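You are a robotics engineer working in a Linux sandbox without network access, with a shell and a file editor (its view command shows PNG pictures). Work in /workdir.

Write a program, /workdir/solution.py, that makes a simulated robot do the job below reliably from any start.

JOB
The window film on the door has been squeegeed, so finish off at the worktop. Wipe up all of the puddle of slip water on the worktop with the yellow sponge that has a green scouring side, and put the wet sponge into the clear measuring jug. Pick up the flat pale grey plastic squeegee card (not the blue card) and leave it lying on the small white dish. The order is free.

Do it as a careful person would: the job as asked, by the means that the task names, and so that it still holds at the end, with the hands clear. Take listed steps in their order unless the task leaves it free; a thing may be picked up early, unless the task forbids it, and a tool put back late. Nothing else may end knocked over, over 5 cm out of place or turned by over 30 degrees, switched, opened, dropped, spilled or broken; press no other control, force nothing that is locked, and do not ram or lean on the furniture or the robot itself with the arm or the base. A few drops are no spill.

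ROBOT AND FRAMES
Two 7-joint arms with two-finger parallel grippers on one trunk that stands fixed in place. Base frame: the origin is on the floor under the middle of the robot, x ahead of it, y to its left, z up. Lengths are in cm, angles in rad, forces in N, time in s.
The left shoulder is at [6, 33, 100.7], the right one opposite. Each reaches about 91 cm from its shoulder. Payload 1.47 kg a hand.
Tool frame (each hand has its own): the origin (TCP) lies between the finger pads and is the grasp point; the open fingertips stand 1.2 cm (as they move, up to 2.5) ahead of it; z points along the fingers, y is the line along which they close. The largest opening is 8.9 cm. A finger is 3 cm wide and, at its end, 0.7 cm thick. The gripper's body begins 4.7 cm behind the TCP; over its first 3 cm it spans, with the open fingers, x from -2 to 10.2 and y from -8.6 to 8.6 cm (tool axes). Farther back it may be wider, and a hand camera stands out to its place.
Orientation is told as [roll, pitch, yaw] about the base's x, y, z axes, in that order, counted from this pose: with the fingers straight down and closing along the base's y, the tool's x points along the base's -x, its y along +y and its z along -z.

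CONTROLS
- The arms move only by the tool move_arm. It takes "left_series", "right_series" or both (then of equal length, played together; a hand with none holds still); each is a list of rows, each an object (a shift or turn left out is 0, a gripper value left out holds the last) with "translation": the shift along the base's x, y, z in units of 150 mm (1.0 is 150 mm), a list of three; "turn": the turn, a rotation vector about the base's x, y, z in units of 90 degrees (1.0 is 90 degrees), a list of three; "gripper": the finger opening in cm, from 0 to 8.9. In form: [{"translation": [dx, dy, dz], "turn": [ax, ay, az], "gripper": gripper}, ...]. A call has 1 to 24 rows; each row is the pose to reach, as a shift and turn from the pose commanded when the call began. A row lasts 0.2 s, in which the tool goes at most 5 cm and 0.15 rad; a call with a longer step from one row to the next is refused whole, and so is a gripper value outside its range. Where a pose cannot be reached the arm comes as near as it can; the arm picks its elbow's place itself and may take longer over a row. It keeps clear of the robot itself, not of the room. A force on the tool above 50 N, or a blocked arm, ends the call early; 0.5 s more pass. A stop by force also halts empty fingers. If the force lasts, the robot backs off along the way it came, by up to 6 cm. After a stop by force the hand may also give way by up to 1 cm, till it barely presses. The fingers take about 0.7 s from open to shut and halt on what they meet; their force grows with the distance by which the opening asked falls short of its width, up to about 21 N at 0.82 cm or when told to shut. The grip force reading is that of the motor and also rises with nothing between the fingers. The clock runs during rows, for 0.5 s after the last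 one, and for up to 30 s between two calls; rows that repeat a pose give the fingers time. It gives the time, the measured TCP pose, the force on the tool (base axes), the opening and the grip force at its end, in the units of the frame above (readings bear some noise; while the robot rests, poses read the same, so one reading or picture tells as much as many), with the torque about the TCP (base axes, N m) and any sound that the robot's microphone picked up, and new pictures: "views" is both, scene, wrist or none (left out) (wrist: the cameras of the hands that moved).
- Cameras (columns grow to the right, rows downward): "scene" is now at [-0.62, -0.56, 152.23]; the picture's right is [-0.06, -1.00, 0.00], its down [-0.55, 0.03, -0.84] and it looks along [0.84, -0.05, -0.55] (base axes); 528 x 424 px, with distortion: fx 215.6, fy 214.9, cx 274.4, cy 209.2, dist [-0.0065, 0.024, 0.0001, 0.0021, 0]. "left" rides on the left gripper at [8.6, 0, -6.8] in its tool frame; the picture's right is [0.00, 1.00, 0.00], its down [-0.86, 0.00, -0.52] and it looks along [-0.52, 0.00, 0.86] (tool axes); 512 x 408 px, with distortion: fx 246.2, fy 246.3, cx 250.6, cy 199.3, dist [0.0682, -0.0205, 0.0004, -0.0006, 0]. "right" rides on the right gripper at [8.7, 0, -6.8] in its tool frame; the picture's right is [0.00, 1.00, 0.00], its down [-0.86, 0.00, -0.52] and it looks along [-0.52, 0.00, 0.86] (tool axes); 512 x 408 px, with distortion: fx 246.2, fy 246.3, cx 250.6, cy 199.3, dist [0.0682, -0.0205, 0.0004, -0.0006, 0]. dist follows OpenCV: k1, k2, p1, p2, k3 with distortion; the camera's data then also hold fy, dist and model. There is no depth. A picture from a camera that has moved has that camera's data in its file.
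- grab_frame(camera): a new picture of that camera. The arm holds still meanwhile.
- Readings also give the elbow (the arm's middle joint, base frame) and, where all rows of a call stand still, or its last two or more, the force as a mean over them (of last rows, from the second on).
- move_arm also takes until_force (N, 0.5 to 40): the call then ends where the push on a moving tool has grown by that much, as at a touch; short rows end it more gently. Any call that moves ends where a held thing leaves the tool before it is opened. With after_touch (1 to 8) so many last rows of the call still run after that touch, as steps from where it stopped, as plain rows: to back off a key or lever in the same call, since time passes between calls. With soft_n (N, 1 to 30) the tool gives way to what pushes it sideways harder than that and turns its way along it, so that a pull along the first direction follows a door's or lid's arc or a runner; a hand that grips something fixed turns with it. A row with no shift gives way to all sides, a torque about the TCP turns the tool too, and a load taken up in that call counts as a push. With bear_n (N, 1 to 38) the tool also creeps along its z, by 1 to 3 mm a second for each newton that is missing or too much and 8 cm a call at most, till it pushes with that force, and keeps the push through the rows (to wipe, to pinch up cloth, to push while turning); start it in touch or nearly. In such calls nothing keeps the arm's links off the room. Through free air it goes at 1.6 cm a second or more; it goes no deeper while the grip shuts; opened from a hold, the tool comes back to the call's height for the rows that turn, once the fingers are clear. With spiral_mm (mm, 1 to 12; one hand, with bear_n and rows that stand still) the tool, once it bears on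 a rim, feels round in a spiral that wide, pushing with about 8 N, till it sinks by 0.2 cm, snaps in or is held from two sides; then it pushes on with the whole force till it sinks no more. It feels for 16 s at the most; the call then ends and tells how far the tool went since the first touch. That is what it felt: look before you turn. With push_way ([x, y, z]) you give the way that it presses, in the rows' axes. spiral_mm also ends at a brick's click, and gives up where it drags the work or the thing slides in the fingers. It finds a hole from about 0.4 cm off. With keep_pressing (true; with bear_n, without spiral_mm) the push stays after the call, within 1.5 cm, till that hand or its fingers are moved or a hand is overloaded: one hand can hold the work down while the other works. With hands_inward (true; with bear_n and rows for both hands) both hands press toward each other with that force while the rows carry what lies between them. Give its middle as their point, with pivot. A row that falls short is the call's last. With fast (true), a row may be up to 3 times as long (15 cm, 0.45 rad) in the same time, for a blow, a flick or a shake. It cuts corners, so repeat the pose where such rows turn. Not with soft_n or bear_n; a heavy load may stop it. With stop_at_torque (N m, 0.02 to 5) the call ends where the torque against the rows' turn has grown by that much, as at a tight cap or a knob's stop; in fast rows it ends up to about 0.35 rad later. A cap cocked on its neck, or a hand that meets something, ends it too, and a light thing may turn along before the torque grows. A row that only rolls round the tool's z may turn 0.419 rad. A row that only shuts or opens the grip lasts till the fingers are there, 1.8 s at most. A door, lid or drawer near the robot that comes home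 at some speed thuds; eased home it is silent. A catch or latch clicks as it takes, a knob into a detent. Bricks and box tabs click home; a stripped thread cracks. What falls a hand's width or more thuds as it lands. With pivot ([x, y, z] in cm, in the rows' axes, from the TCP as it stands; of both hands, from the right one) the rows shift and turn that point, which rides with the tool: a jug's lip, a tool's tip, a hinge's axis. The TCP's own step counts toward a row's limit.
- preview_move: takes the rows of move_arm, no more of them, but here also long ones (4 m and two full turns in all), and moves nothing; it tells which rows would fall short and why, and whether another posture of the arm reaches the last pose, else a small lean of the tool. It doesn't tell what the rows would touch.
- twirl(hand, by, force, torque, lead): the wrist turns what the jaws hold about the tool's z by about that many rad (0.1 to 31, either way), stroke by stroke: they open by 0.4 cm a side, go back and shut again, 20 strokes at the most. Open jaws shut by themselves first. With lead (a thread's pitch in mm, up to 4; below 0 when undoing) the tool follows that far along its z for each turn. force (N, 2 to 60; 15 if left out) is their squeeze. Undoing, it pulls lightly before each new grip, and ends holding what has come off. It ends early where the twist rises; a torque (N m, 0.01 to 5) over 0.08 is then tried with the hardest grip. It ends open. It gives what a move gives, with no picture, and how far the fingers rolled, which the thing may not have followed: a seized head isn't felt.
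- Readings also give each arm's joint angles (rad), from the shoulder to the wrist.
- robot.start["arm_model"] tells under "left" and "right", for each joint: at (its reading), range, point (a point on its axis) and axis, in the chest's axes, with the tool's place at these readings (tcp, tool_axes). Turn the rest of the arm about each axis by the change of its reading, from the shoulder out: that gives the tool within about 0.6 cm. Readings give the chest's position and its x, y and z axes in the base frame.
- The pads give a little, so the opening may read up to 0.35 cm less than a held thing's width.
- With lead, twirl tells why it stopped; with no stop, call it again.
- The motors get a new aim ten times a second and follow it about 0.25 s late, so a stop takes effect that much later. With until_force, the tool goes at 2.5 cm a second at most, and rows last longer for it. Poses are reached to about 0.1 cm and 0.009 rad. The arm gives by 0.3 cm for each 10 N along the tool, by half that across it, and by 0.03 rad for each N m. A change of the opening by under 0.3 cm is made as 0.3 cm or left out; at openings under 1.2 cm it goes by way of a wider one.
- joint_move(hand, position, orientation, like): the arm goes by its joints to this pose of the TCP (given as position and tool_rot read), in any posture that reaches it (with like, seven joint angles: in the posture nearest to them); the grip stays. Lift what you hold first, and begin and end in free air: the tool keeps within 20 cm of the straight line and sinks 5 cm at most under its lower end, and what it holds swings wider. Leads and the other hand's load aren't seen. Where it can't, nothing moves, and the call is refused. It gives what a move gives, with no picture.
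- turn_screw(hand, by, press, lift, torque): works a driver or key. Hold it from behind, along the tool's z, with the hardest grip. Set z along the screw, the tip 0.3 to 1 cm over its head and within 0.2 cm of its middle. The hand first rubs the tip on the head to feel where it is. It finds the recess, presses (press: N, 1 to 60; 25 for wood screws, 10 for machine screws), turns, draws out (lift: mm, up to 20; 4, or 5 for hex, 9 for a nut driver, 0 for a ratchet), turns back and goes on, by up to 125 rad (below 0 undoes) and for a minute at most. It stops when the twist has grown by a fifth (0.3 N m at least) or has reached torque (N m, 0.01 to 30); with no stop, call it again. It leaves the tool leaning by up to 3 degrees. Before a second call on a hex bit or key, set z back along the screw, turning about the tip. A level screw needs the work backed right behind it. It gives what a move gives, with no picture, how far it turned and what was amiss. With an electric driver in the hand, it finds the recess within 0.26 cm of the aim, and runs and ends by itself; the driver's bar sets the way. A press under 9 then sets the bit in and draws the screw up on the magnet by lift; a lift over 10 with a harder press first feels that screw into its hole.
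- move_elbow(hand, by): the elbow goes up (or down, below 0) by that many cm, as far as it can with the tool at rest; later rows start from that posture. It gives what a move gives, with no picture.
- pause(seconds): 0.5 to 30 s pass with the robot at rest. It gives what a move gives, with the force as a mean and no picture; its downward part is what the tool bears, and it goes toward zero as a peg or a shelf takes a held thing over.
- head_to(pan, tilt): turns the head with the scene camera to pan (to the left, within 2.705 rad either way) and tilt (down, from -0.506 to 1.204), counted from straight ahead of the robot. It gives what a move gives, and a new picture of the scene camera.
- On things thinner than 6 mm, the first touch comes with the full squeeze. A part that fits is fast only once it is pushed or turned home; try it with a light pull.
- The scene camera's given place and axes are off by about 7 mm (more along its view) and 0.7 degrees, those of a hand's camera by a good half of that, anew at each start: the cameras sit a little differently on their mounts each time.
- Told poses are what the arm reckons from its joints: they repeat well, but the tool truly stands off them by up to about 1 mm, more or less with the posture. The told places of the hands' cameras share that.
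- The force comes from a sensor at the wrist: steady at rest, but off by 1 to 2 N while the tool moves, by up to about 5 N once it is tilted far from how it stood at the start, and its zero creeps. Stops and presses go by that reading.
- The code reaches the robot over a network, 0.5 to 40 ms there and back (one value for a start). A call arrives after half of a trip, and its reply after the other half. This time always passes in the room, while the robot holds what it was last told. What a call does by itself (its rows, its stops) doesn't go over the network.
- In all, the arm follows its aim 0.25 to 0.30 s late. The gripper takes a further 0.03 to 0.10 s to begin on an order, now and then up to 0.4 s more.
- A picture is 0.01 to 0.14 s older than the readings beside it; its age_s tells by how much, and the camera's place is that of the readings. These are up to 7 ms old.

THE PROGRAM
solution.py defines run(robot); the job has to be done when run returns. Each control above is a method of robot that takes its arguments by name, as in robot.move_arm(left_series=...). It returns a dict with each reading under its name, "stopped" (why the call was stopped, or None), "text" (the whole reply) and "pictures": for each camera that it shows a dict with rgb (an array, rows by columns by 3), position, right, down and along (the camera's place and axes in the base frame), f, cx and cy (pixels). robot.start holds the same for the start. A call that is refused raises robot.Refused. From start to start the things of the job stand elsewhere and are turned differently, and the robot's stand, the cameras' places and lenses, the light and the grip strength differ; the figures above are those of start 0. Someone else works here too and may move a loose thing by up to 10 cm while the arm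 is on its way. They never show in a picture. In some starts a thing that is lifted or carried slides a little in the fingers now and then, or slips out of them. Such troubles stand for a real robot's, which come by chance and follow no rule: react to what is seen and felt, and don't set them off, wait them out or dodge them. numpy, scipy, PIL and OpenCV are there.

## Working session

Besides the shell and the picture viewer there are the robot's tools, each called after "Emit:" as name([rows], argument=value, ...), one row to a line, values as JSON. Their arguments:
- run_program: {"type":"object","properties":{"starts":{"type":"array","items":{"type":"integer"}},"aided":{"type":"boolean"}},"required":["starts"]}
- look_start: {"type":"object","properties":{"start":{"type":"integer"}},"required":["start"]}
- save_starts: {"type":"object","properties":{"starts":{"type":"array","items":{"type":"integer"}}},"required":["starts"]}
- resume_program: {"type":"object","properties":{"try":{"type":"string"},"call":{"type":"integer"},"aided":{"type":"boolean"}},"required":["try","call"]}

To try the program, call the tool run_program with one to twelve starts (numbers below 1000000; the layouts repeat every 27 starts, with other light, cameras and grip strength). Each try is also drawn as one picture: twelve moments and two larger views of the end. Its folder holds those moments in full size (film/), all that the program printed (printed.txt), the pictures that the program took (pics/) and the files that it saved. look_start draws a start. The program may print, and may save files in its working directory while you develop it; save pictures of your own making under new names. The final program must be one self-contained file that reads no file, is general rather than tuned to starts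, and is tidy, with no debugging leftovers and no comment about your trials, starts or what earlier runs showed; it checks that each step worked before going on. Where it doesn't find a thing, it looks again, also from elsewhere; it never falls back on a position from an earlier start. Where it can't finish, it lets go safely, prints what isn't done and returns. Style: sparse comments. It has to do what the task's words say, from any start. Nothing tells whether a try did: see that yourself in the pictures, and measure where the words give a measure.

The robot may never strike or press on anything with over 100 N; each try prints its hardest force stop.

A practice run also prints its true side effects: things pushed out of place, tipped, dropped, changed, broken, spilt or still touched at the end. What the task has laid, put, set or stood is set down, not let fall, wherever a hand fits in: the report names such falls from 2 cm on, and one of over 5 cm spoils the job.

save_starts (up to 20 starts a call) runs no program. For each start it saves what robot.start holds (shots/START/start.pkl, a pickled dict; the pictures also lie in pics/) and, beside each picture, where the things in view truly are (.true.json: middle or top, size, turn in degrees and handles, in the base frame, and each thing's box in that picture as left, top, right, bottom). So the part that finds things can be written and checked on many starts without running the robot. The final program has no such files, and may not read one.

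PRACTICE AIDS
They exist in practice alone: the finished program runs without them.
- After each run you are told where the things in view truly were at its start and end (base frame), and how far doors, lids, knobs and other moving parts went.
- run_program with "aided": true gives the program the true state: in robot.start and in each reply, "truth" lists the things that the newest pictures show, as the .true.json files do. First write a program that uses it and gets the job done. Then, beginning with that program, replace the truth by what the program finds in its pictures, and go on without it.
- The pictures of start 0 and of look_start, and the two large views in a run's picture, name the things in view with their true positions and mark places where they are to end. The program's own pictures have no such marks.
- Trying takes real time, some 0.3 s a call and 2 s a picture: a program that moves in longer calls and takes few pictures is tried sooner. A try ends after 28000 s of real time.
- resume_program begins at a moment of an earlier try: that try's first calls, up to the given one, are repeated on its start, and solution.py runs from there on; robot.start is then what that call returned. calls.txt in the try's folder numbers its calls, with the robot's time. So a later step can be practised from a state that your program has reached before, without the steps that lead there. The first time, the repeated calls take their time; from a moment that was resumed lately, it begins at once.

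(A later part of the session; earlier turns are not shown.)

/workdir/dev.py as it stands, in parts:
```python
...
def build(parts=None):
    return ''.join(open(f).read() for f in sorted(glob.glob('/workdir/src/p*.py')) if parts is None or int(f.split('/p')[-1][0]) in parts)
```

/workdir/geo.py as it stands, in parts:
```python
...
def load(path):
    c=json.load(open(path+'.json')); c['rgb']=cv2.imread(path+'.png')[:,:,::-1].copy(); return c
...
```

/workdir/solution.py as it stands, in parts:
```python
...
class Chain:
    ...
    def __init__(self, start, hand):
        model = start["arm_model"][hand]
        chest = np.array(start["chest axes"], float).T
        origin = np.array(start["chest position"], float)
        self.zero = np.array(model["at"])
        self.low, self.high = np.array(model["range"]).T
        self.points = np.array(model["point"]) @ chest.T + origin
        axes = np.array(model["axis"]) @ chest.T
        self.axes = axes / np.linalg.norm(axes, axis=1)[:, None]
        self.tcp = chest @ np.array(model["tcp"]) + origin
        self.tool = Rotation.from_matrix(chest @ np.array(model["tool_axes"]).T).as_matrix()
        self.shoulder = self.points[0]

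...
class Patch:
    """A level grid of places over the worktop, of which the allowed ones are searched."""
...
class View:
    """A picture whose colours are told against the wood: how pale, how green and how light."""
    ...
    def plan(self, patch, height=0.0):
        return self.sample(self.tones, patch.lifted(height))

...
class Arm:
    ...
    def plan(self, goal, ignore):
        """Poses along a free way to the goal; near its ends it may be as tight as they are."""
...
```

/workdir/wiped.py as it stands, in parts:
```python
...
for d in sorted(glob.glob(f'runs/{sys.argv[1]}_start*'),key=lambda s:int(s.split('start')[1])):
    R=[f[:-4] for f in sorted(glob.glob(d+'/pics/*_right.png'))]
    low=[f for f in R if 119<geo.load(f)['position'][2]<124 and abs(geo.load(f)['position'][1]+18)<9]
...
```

View /workdir/view/b.png

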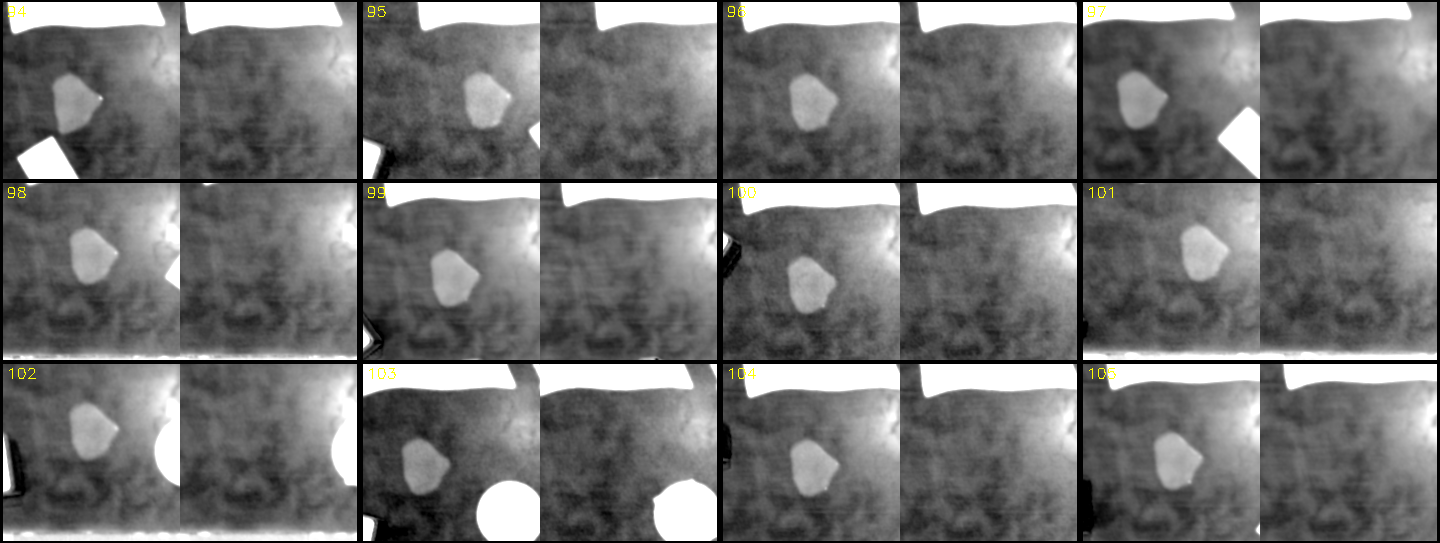

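View /workdir/view/c.png

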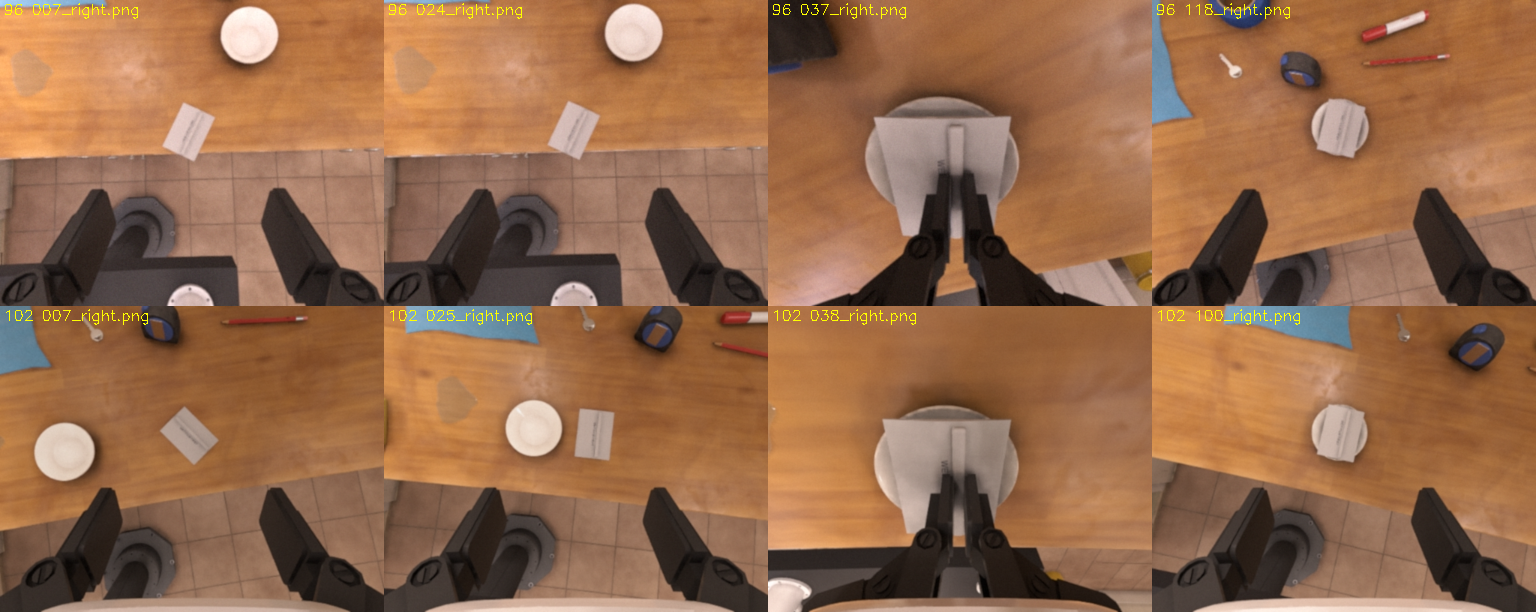

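Emit:
run_program(starts=[106,107,108,109,110,111,112,113], aided=false)

```text
start 106: the program ran to its end; ended at 141 s after 65 calls; force stops 0; side effects: none; picture: runs/035_start106/film.png
truly, at the start (base frame, cm): sponge middle [71.5, 23.4, 92.6]; measuring jug middle [70.2, 45.1, 98.2], turned 29.0 degrees; plastic card middle [68.3, -25.5, 91.3], turned 179.0 degrees; key dish middle [60.4, -43.3, 92.2], turned -109.0 degrees; left wall lamp dimmer middle [41.9, 78.9, 121.4], turned to 194.4 degrees (shut 0.0, open 270.0); front ceiling lamp dimmer middle [45.4, 78.9, 121.4], turned to 189.0 degrees (shut 0.0, open 270.0); rear ceiling lamp dimmer middle [41.9, 78.9, 115.2], turned to 189.0 degrees (shut 0.0, open 270.0); right wall lamp dimmer middle [49.0, 78.9, 121.4], turned to 194.4 degrees (shut 0.0, open 270.0); shelf lamp dimmer middle [45.4, 78.9, 115.2], turned to 0.0 degrees (shut 0.0, open 270.0); porch lamp dimmer middle [49.0, 78.9, 115.2], turned to 0.0 degrees (shut 0.0, open 270.0)
truly, at the end (base frame, cm): sponge middle [68.6, 44.8, 96.1]; measuring jug middle [70.0, 45.1, 98.2], turned 27.0 degrees; plastic card middle [60.4, -43.5, 93.7], turned 178.0 degrees; key dish middle [60.4, -43.3, 92.2], turned -109.0 degrees; sprayer trigger middle [88.7, 38.6, 111.5], turned to -0.0 degrees (shut 0.0, open 22.0)
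truly, parts that move: left wall lamp dimmer turns from 0 (shut) to 270 (open) degrees: 194.4 at the start, 194.4 to 194.4 on the way, 194.4 at the end; front ceiling lamp dimmer turns from 0 (shut) to 270 (open) degrees: 189 at the start, 189 to 189 on the way, 189 at the end; rear ceiling lamp dimmer turns from 0 (shut) to 270 (open) degrees: 189 at the start, 189 to 189 on the way, 189 at the end; right wall lamp dimmer turns from 0 (shut) to 270 (open) degrees: 194.4 at the start, 194.4 to 194.4 on the way, 194.4 at the end; shelf lamp dimmer turns from 0 (shut) to 270 (open) degrees: 0 at the start, 0 to 0 on the way, 0 at the end; porch lamp dimmer turns from 0 (shut) to 270 (open) degrees: 0 at the start, 0 to 0 on the way, 0 at the end; sprayer trigger turns from 0 (shut) to 22 (open) degrees: -0 at the start, -0 to -0 on the way, -0 at the end; tool drawer slides from 0 (shut) to 420 (open) mm: 0 at the start, 0 to 0 on the way, 0 at the end
Done.

start 107: the program ran to its end; ended at 140 s after 64 calls; force stops 0; side effects: none; picture: runs/035_start107/film.png
truly, at the start (base frame, cm): sponge middle [64.7, 23.0, 92.6]; measuring jug middle [62.3, 41.2, 98.2], turned -75.0 degrees; plastic card middle [59.0, -6.7, 91.3], turned 0.0 degrees; key dish middle [57.8, -20.8, 92.2], turned 64.0 degrees
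truly, at the end (base frame, cm): sponge middle [61.4, 42.8, 96.1]; measuring jug middle [62.3, 41.2, 98.2], turned -75.0 degrees; plastic card middle [57.7, -20.5, 93.7], turned 0.0 degrees; key dish middle [57.8, -20.8, 92.2], turned 64.0 degrees; sprayer trigger middle [82.2, 52.2, 111.5], turned to -0.0 degrees (shut 0.0, open 22.0)
truly, parts that move: sprayer trigger turns from 0 (shut) to 22 (open) degrees: -0 at the start, -0 to -0 on the way, -0 at the end; tool drawer slides from 0 (shut) to 420 (open) mm: 0 at the start, 0 to 0 on the way, 0 at the end; tape drawer slides from 0 (shut) to 420 (open) mm: 0 at the start, 0 to 0 on the way, 0 at the end
Done.

start 108: the program ran to its end; ended at 142 s after 65 calls; force stops 0; side effects: none; picture: runs/035_start108/film.png
truly, at the start (base frame, cm): sponge middle [77.9, 16.7, 92.6]; measuring jug middle [72.5, 47.3, 98.2], turned 169.0 degrees; plastic card middle [54.4, -33.2, 91.3], turned 51.0 degrees; key dish middle [70.9, -42.8, 92.2], turned -99.0 degrees; rear ceiling lamp dimmer middle [41.9, 78.9, 115.2], turned to 189.0 degrees (shut 0.0, open 270.0); shelf lamp dimmer middle [45.4, 78.9, 115.2], turned to 0.0 degrees (shut 0.0, open 270.0); porch lamp dimmer middle [49.0, 78.9, 115.2], turned to 0.0 degrees (shut 0.0, open 270.0)
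truly, at the end (base frame, cm): sponge middle [73.5, 47.5, 96.1]; measuring jug middle [72.5, 47.3, 98.2], turned 169.0 degrees; plastic card middle [70.8, -42.9, 93.7], turned 51.0 degrees; key dish middle [70.9, -42.8, 92.2], turned -99.0 degrees; sprayer trigger middle [85.5, 38.6, 111.5], turned to -0.0 degrees (shut 0.0, open 22.0); spray head middle [88.1, 39.6, 104.2], turned 20.0 degrees
truly, parts that move: rear ceiling lamp dimmer turns from 0 (shut) to 270 (open) degrees: 189 at the start, 189 to 189 on the way, 189 at the end; shelf lamp dimmer turns from 0 (shut) to 270 (open) degrees: 0 at the start, 0 to 0 on the way, 0 at the end; porch lamp dimmer turns from 0 (shut) to 270 (open) degrees: 0 at the start, 0 to 0 on the way, 0 at the end; sprayer trigger turns from 0 (shut) to 22 (open) degrees: -0 at the start, -0 to -0 on the way, -0 at the end; tool drawer slides from 0 (shut) to 420 (open) mm: 0 at the start, 0 to 0 on the way, 0 at the end; glass cleaner trigger turns from 0 (shut) to 20 (open) degrees: -0 at the start, -0 to -0 on the way, -0 at the end; tape drawer slides from 0 (shut) to 420 (open) mm: 0 at the start, 0 to 0 on the way, 0 at the end
Done.

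start 109: the program ran to its end; ended at 189 s after 91 calls; force stops 0; side effects: none; picture: runs/035_start109/film.png
truly, at the start (base frame, cm): sponge middle [73.9, 13.2, 92.6]; measuring jug middle [67.3, 34.2, 98.2], turned 29.0 degrees; plastic card middle [69.2, -25.1, 91.3], turned 164.0 degrees; key dish middle [61.4, -42.0, 92.2], turned -23.0 degrees
truly, at the end (base frame, cm): sponge middle [65.5, 33.9, 96.1]; measuring jug middle [67.2, 34.2, 98.2], turned 28.0 degrees; plastic card middle [61.4, -41.7, 93.7], turned 163.0 degrees; key dish middle [61.4, -42.0, 92.2], turned -23.0 degrees; sprayer trigger middle [83.5, 43.6, 111.5], turned to -0.0 degrees (shut 0.0, open 22.0); spray head middle [86.1, 44.6, 104.2], turned 20.0 degrees
truly, parts that move: sprayer trigger turns from 0 (shut) to 22 (open) degrees: -0 at the start, -0 to -0 on the way, -0 at the end; tool drawer slides from 0 (shut) to 420 (open) mm: 0 at the start, 0 to 0 on the way, 0 at the end; tape drawer slides from 0 (shut) to 420 (open) mm: 0 at the start, 0 to 0 on the way, 0 at the end
Trying again: the held thing slipped out.
Done.

start 110: the program ran to its end; ended at 141 s after 67 calls; force stops 0; side effects: none; picture: runs/035_start110/film.png
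truly, at the start (base frame, cm): sponge middle [64.5, 15.9, 92.6]; measuring jug middle [68.3, 40.5, 98.2], turned 156.0 degrees; plastic card middle [60.4, -17.6, 91.3], turned -177.0 degrees; key dish middle [63.0, -37.3, 92.2], turned -101.0 degrees
truly, at the end (base frame, cm): sponge middle [69.4, 40.0, 96.1]; measuring jug middle [68.3, 40.5, 98.2], turned 156.0 degrees; plastic card middle [62.9, -37.5, 93.7], turned -177.0 degrees; key dish middle [63.0, -37.3, 92.2], turned -101.0 degrees
truly, parts that move: tool drawer slides from 0 (shut) to 420 (open) mm: 0 at the start, 0 to 0 on the way, 0 at the end; tape drawer slides from 0 (shut) to 420 (open) mm: 0 at the start, 0 to 0 on the way, 0 at the end; sprayer trigger turns from 0 (shut) to 22 (open) degrees: -0 at the start, -0 to -0 on the way, -0 at the end
Done.

start 111: the program ran to its end; ended at 167 s after 76 calls; force stops 0; side effects: none; picture: runs/035_start111/film.png
truly, at the start (base frame, cm): sponge middle [65.0, 12.3, 92.6]; measuring jug middle [60.7, 42.7, 98.2], turned -147.0 degrees; plastic card middle [59.0, -13.9, 91.3], turned -76.0 degrees; key dish middle [60.5, -37.5, 92.2], turned 95.0 degrees
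truly, at the end (base frame, cm): sponge middle [61.4, 44.0, 96.1]; measuring jug middle [60.6, 42.8, 98.2], turned -147.0 degrees; plastic card middle [60.8, -37.6, 93.7], turned -75.0 degrees; key dish middle [60.5, -37.5, 92.2], turned 95.0 degrees
truly, parts that move: sprayer trigger turns from 0 (shut) to 22 (open) degrees: -0 at the start, -0 to -0 on the way, -0 at the end; tool drawer slides from 0 (shut) to 420 (open) mm: 0 at the start, 0 to 0 on the way, 0 at the end; tape drawer slides from 0 (shut) to 420 (open) mm: 0 at the start, 0 to 0 on the way, 0 at the end
Done.

start 112: the program ran to its end; ended at 166 s after 78 calls; force stops 0; side effects: none; picture: runs/035_start112/film.png
truly, at the start (base frame, cm): sponge middle [68.4, 15.8, 92.6]; measuring jug middle [71.6, 46.1, 98.2], turned -17.0 degrees; plastic card middle [57.2, -17.7, 91.3], turned 126.0 degrees; key dish middle [72.0, -43.4, 92.2], turned -79.0 degrees
truly, at the end (base frame, cm): sponge middle [70.0, 47.0, 96.1]; measuring jug middle [71.5, 46.1, 98.2], turned -19.0 degrees; plastic card middle [72.2, -43.1, 93.7], turned 126.0 degrees; key dish middle [72.0, -43.4, 92.2], turned -79.0 degrees
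truly, parts that move: tool drawer slides from 0 (shut) to 420 (open) mm: 0 at the start, 0 to 0 on the way, 0 at the end; tape drawer slides from 0 (shut) to 420 (open) mm: 0 at the start, 0 to 0 on the way, 0 at the end; glass cleaner trigger turns from 0 (shut) to 20 (open) degrees: -0 at the start, -0 to -0 on the way, -0 at the end
Done.

start 113: the program ran to its end; ended at 170 s after 78 calls; force stops 0; side effects: none; picture: runs/035_start113/film.png
truly, at the start (base frame, cm): sponge middle [55.6, 9.8, 92.6]; measuring jug middle [59.6, 33.3, 98.2], turned -76.0 degrees; plastic card middle [57.9, -36.7, 91.3], turned -120.0 degrees; key dish middle [69.3, -54.0, 92.2], turned -164.0 degrees
truly, at the end (base frame, cm): sponge middle [58.8, 34.9, 96.1]; measuring jug middle [59.5, 33.3, 98.2], turned -74.0 degrees; plastic card middle [69.2, -54.2, 93.7], turned -120.0 degrees; key dish middle [69.3, -54.0, 92.2], turned -164.0 degrees; sprayer trigger middle [86.5, 38.6, 111.5], turned to -0.0 degrees (shut 0.0, open 22.0); spray head middle [89.1, 39.6, 104.2], turned 20.0 degrees
truly, parts that move: sprayer trigger turns from 0 (shut) to 22 (open) degrees: -0 at the start, -0 to -0 on the way, -0 at the end; tool drawer slides from 0 (shut) to 420 (open) mm: 0 at the start, 0 to 0 on the way, 0 at the end; tape drawer slides from 0 (shut) to 420 (open) mm: 0 at the start, 0 to 0 on the way, 0 at the end
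Done.
```

Emit:
run_program(starts=[114,115,116,117,118,119,120], aided=false)

```text
start 114: the program ran to its end; ended at 169 s after 77 calls; force stops 0; side effects: none; picture: runs/036_start114/film.png
truly, at the start (base frame, cm): sponge middle [69.6, 9.4, 92.6]; measuring jug middle [81.3, 46.7, 98.2], turned -104.0 degrees; plastic card middle [60.6, -36.9, 91.3], turned 171.0 degrees; key dish middle [68.5, -23.0, 92.2], turned -45.0 degrees
truly, at the end (base frame, cm): sponge middle [81.5, 48.7, 96.1]; measuring jug middle [81.3, 46.8, 98.2], turned -104.0 degrees; plastic card middle [68.4, -23.2, 93.7], turned 171.0 degrees; key dish middle [68.5, -23.0, 92.2], turned -45.0 degrees
truly, parts that move: tool drawer slides from 0 (shut) to 420 (open) mm: 0 at the start, 0 to 0 on the way, 0 at the end; tape drawer slides from 0 (shut) to 420 (open) mm: 0 at the start, 0 to 0 on the way, 0 at the end; sprayer trigger turns from 0 (shut) to 22 (open) degrees: -0 at the start, -0 to -0 on the way, -0 at the end
Done.

start 115: the program ran to its end; ended at 166 s after 79 calls; force stops 0; side effects: none; picture: runs/036_start115/film.png
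truly, at the start (base frame, cm): sponge middle [56.8, 24.1, 92.6]; measuring jug middle [62.9, 47.2, 98.2], turned -143.0 degrees; plastic card middle [65.4, -17.2, 91.3], turned -108.0 degrees; key dish middle [64.7, -30.3, 92.2], turned -91.0 degrees
truly, at the end (base frame, cm): sponge middle [64.0, 48.1, 96.1]; measuring jug middle [62.9, 47.2, 98.2], turned -143.0 degrees; plastic card middle [64.8, -30.5, 93.7], turned -102.0 degrees; key dish middle [64.7, -30.3, 92.2], turned -91.0 degrees
truly, parts that move: tool drawer slides from 0 (shut) to 420 (open) mm: 0 at the start, 0 to 0 on the way, 0 at the end; tape drawer slides from 0 (shut) to 420 (open) mm: 0 at the start, 0 to 0 on the way, 0 at the end; sprayer trigger turns from 0 (shut) to 22 (open) degrees: -0 at the start, -0 to -0 on the way, -0 at the end; porch lamp dimmer turns from 0 (shut) to 270 (open) degrees: 0 at the start, 0 to 0 on the way, 0 at the end
Trying again: the held thing slipped out.
Done.

start 116: the program ran to its end; ended at 147 s after 65 calls; force stops 0; side effects: none; picture: runs/036_start116/film.png
truly, at the start (base frame, cm): sponge middle [78.2, 29.2, 92.6]; measuring jug middle [59.7, 39.5, 98.2], turned 46.0 degrees; plastic card middle [54.7, -19.0, 91.3], turned 127.0 degrees; key dish middle [63.5, -45.5, 92.2], turned 60.0 degrees
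truly, at the end (base frame, cm): sponge middle [58.4, 39.0, 96.1]; measuring jug middle [59.6, 39.6, 98.2], turned 44.0 degrees; plastic card middle [63.9, -45.1, 93.7], turned 127.0 degrees; key dish middle [63.5, -45.5, 92.2], turned 60.0 degrees
truly, parts that move: sprayer trigger turns from 0 (shut) to 22 (open) degrees: -0 at the start, -0 to -0 on the way, -0 at the end; tool drawer slides from 0 (shut) to 420 (open) mm: 0 at the start, 0 to 0 on the way, 0 at the end; tape drawer slides from 0 (shut) to 420 (open) mm: 0 at the start, 0 to 0 on the way, 0 at the end
Done.

start 117: the program ran to its end; ended at 169 s after 81 calls; force stops 0; side effects: none; picture: runs/036_start117/film.png
truly, at the start (base frame, cm): sponge middle [52.5, 2.5, 92.6]; measuring jug middle [65.6, 18.5, 98.2], turned -103.0 degrees; plastic card middle [68.4, -15.9, 91.3], turned 139.0 degrees; key dish middle [66.0, -30.4, 92.2], turned 66.0 degrees
truly, at the end (base frame, cm): sponge middle [65.0, 20.3, 96.1]; measuring jug middle [65.5, 18.5, 98.2], turned -102.0 degrees; plastic card middle [65.8, -30.5, 93.7], turned 139.0 degrees; key dish middle [66.0, -30.4, 92.2], turned 66.0 degrees; sprayer trigger middle [78.6, 43.6, 111.5], turned to -0.0 degrees (shut 0.0, open 22.0); spray head middle [81.2, 44.6, 104.2], turned 20.0 degrees
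truly, parts that move: sprayer trigger turns from 0 (shut) to 22 (open) degrees: -0 at the start, -0 to -0 on the way, -0 at the end; tool drawer slides from 0 (shut) to 420 (open) mm: 0 at the start, 0 to 0 on the way, 0 at the end; tape drawer slides from 0 (shut) to 420 (open) mm: 0 at the start, 0 to 0 on the way, 0 at the end
Done.

start 118: the program ran to its end; ended at 165 s after 78 calls; force stops 0; side effects: none; picture: runs/036_start118/film.png
truly, at the start (base frame, cm): sponge middle [53.6, 5.4, 92.6]; measuring jug middle [59.7, 32.6, 98.2], turned -31.0 degrees; plastic card middle [57.5, -30.4, 91.3], turned -28.0 degrees; key dish middle [61.1, -46.7, 92.2], turned -5.0 degrees
truly, at the end (base frame, cm): sponge middle [57.9, 33.6, 96.1]; measuring jug middle [59.7, 32.6, 98.2], turned -31.0 degrees; plastic card middle [61.2, -46.5, 93.7], turned -28.0 degrees; key dish middle [61.1, -46.7, 92.2], turned -5.0 degrees; sprayer trigger middle [86.2, 43.6, 111.5], turned to -0.0 degrees (shut 0.0, open 22.0)
truly, parts that move: sprayer trigger turns from 0 (shut) to 22 (open) degrees: -0 at the start, -0 to -0 on the way, -0 at the end; tool drawer slides from 0 (shut) to 420 (open) mm: 0 at the start, 0 to 0 on the way, 0 at the end; tape drawer slides from 0 (shut) to 420 (open) mm: 0 at the start, 0 to 0 on the way, 0 at the end
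Done.

start 119: the program ran to its end; ended at 164 s after 77 calls; force stops 0; side effects: none; picture: runs/036_start119/film.png
truly, at the start (base frame, cm): sponge middle [60.6, 15.6, 92.6]; measuring jug middle [58.8, 41.4, 98.2], turned -23.0 degrees; plastic card middle [68.6, -35.8, 91.3], turned 13.0 degrees; key dish middle [67.7, -49.9, 92.2], turned 17.0 degrees
truly, at the end (base frame, cm): sponge middle [56.9, 42.2, 96.1]; measuring jug middle [58.8, 41.5, 98.2], turned -23.0 degrees; plastic card middle [67.6, -49.7, 93.7], turned 14.0 degrees; key dish middle [67.7, -49.9, 92.2], turned 17.0 degrees; sprayer trigger middle [78.8, 43.6, 111.5], turned to -0.0 degrees (shut 0.0, open 22.0); spray head middle [81.4, 44.6, 104.2], turned 20.0 degrees
truly, parts that move: sprayer trigger turns from 0 (shut) to 22 (open) degrees: -0 at the start, -0 to -0 on the way, -0 at the end; tool drawer slides from 0 (shut) to 420 (open) mm: 0 at the start, 0 to 0 on the way, 0 at the end; tape drawer slides from 0 (shut) to 420 (open) mm: 0 at the start, 0 to 0 on the way, 0 at the end
Done.

start 120: the program ran to its end; ended at 144 s after 68 calls; force stops 0; side effects: none; picture: runs/036_start120/film.png
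truly, at the start (base frame, cm): sponge middle [54.8, 8.4, 92.6]; measuring jug middle [74.4, 23.3, 98.2], turned 114.0 degrees; plastic card middle [53.4, -2.2, 91.3], turned 12.0 degrees; key dish middle [57.6, -20.0, 92.2], turned 24.0 degrees
truly, at the end (base frame, cm): sponge middle [75.3, 22.3, 96.1]; measuring jug middle [74.4, 23.4, 98.2], turned 115.0 degrees; plastic card middle [57.4, -19.8, 93.7], turned 12.0 degrees; key dish middle [57.6, -20.0, 92.2], turned 24.0 degrees; sprayer trigger middle [82.2, 47.1, 111.5], turned to -0.0 degrees (shut 0.0, open 22.0); spray head middle [84.8, 48.1, 104.2], turned 20.0 degrees
truly, parts that move: sprayer trigger turns from 0 (shut) to 22 (open) degrees: -0 at the start, -0 to -0 on the way, -0 at the end; tool drawer slides from 0 (shut) to 420 (open) mm: 0 at the start, 0 to 0 on the way, 0 at the end; tape drawer slides from 0 (shut) to 420 (open) mm: 0 at the start, 0 to 0 on the way, 0 at the end
Done.
```

```bash
cd /workdir && cmp solution.py runs/036_start120/solution.py && echo same file && python3 - <<'E'
import glob,cv2,numpy as np,geo,dev
S={}; exec(dev.build(),S); View,Patch=S['View'],S['Patch']
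patch=Patch((52,-17),(82,13),0.17); tiles=[]
for d in sorted(glob.glob('runs/03[56]_start*'),key=lambda s:int(s.split('start')[1])):
    R=[f[:-4] for f in sorted(glob.glob(d+'/pics/*_right.png'))]
    st=[f for f in R if np.linalg.norm(np.array(geo.load(f)['position'])-geo.load(R[1])['position'])<1]
    row=[]
    for f in (st[0],st[-1]):
        p=View(geo.load(f)).plan(patch)[...,0]; p=np.nan_to_num(p-np.nanmedian(p),nan=-1)
        row.append(np.clip(p*400+100,0,255).astype(np.uint8)[::-1,::-1])
    t=cv2.cvtColor(np.hstack(row),cv2.COLOR_GRAY2BGR); cv2.putText(t,d.split('start')[1],(3,14),0,0.5,(0,255,255),1); tiles.append(np.pad(t,((2,2),(3,3),(0,0))))
tiles.append(tiles[0]*0)
cv2.imwrite('view/b.png',np.vstack([np.hstack(tiles[i:i+4]) for i in range(0,16,4)]))
rows=[]
for d in ('035_start109','036_start115'):
    R=sorted(glob.glob(f'runs/{d}/pics/*_right.png')); print(d,[r.split('/')[-1] for r in R])
    ims=[]
    for f in (R[2],R[4],R[5],R[-1]):
        im=cv2.resize(cv2.imread(f),(384,306)); cv2.putText(im,f'{d[-3:]} {f.split("/")[-1]}',(3,14),0,0.5,(0,255,255),1); ims.append(im)
    rows.append(np.hstack(ims))
cv2.imwrite('view/c.png',np.vstack(rows))
E
```

```text
same file
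035_start109 ['000_right.png', '005_right.png', '007_right.png', '010_right.png', '025_right.png', '028_right.png', '038_right.png', '047_right.png', '094_right.png', '097_right.png', '115_right.png']
036_start115 ['000_right.png', '005_right.png', '007_right.png', '010_right.png', '020_right.png', '028_right.png', '077_right.png', '080_right.png', '100_right.png']
```

View /workdir/view/b.png

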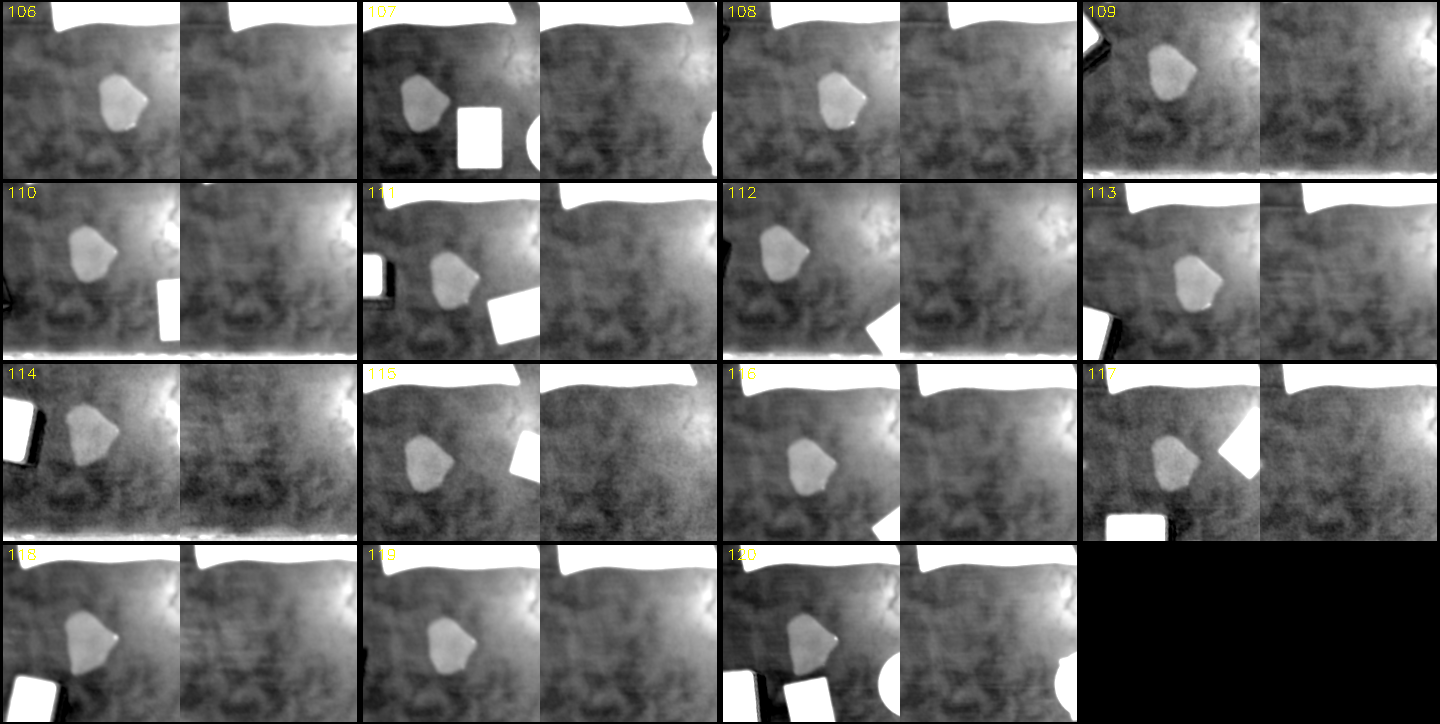

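View /workdir/view/c.png

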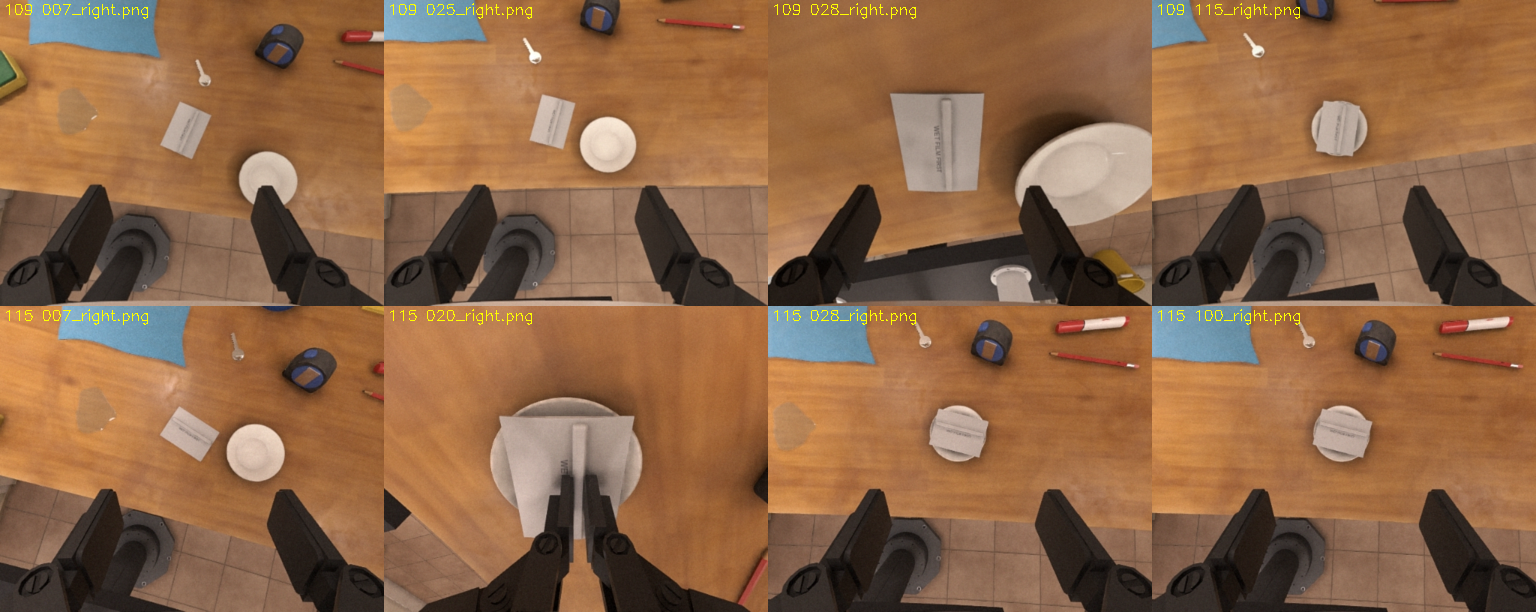

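```bash
cd /workdir && paste <(sed -n 9,80p runs/036_start115/calls.txt) <(sed -n 9,80p runs/036_start114/calls.txt) | column -t | head -72; ls runs/036_start115/pics/*.png | xargs -n1 basename | tr '\n' ' '; echo; ls runs/036_start114/pics/*.png | xargs -n1 basename | tr '\n' ' '
```

```text
000_left.png 000_right.png 000_scene.png 002_left.png 005_right.png 007_right.png 010_right.png 020_right.png 028_right.png 032_left.png 034_left.png 037_left.png 051_left.png 055_left.png 076_left.png 077_right.png 080_right.png 084_left.png 088_left.png 097_left.png 100_right.png 
000_left.png 000_right.png 000_scene.png 002_left.png 005_right.png 007_right.png 010_right.png 020_right.png 029_right.png 033_left.png 036_left.png 038_left.png 052_left.png 055_left.png 076_left.png 077_right.png 080_right.png 083_left.png 087_left.png 095_left.png 098_right.png bash: column: command not found
```

View /workdir/runs/036_start115/film.png

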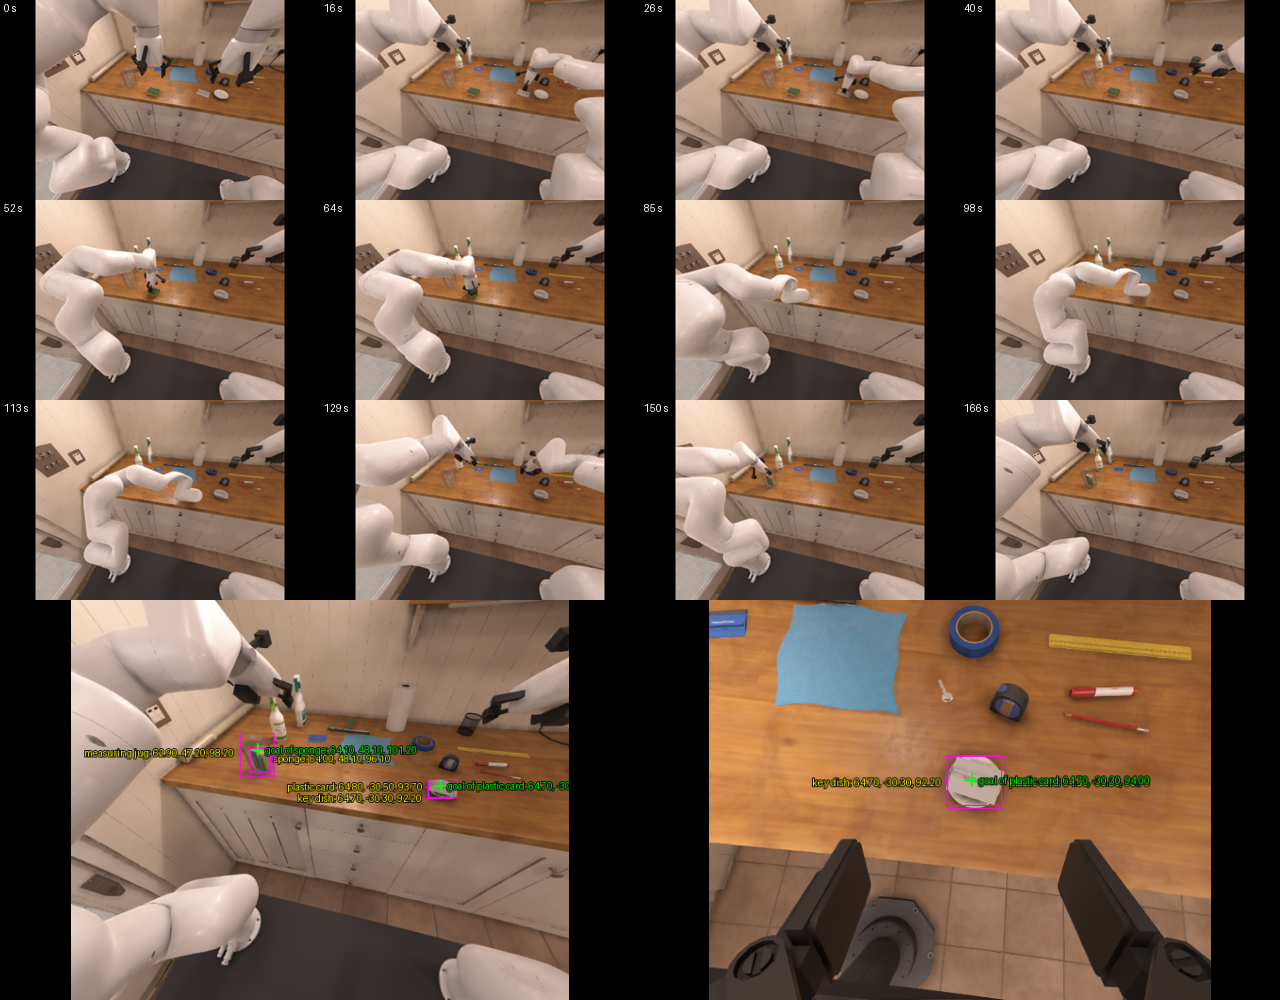

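```bash
cd /workdir && paste <(sed -n 14,27p runs/036_start115/calls.txt) <(sed -n 14,27p runs/036_start114/calls.txt); python3 - <<'E'
import cv2,glob,numpy as np
L=sorted(glob.glob('/workdir/runs/036_start115/pics/*_left.png'))[-8:]
ims=[]
for f in L:
    im=cv2.resize(cv2.imread(f),(384,306)); cv2.putText(im,f.split('/')[-1],(3,14),0,0.5,(0,255,255),1); ims.append(im)
cv2.imwrite('/workdir/view/c.png',np.vstack([np.hstack(ims[:4]),np.hstack(ims[4:])]))
E
```

```text
14 28.6 s move_arm	14 28.7 s move_arm
15 30.7 s move_arm	15 30.9 s move_arm
16 30.7 s grab_frame	16 30.9 s grab_frame
17 31.9 s move_arm	17 32.0 s move_arm
18 33.2 s move_arm	18 35.0 s move_arm
19 34.6 s move_arm	19 36.6 s move_arm
20 36.4 s move_arm	20 38.3 s move_arm
21 39.6 s move_arm	21 40.1 s move_arm
22 39.6 s grab_frame	22 42.7 s move_arm
23 42.8 s move_arm	23 42.7 s grab_frame
24 45.4 s move_arm	24 46.0 s move_arm
25 45.4 s grab_frame	25 49.5 s move_arm
26 48.1 s move_arm	26 49.5 s grab_frame
27 48.1 s grab_frame	27 53.4 s move_arm
```

View /workdir/view/c.png

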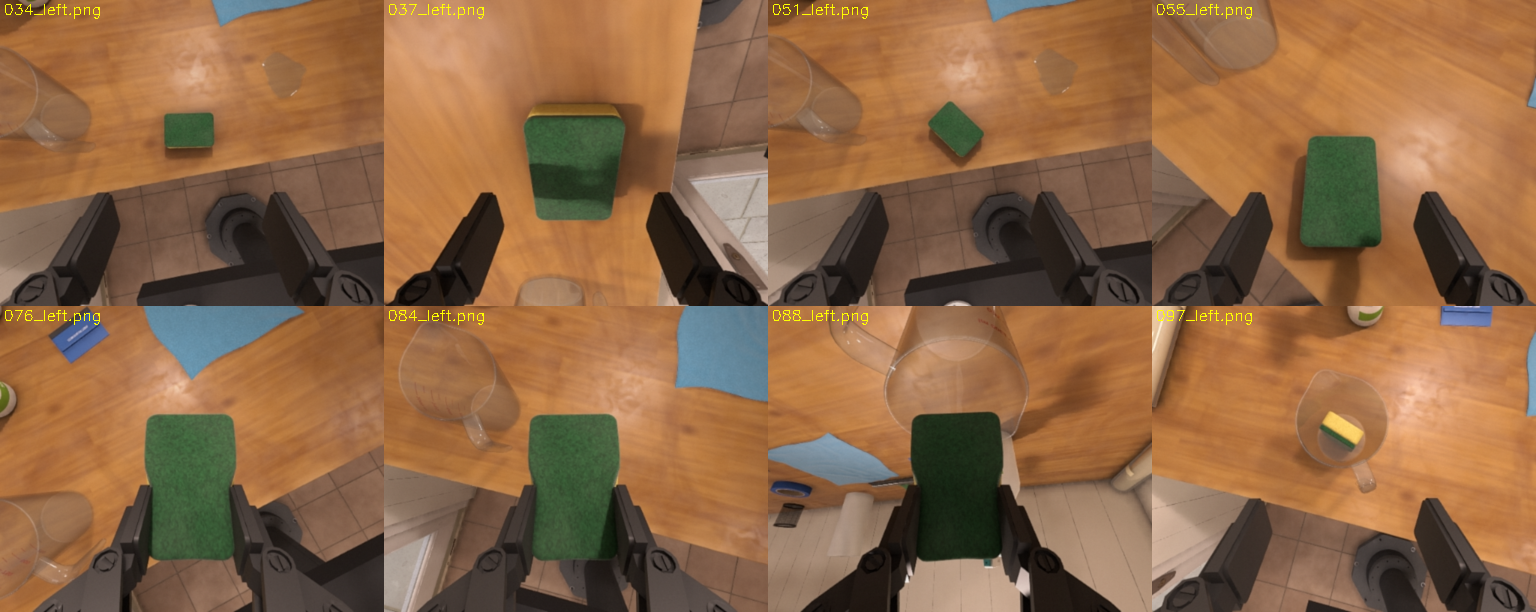

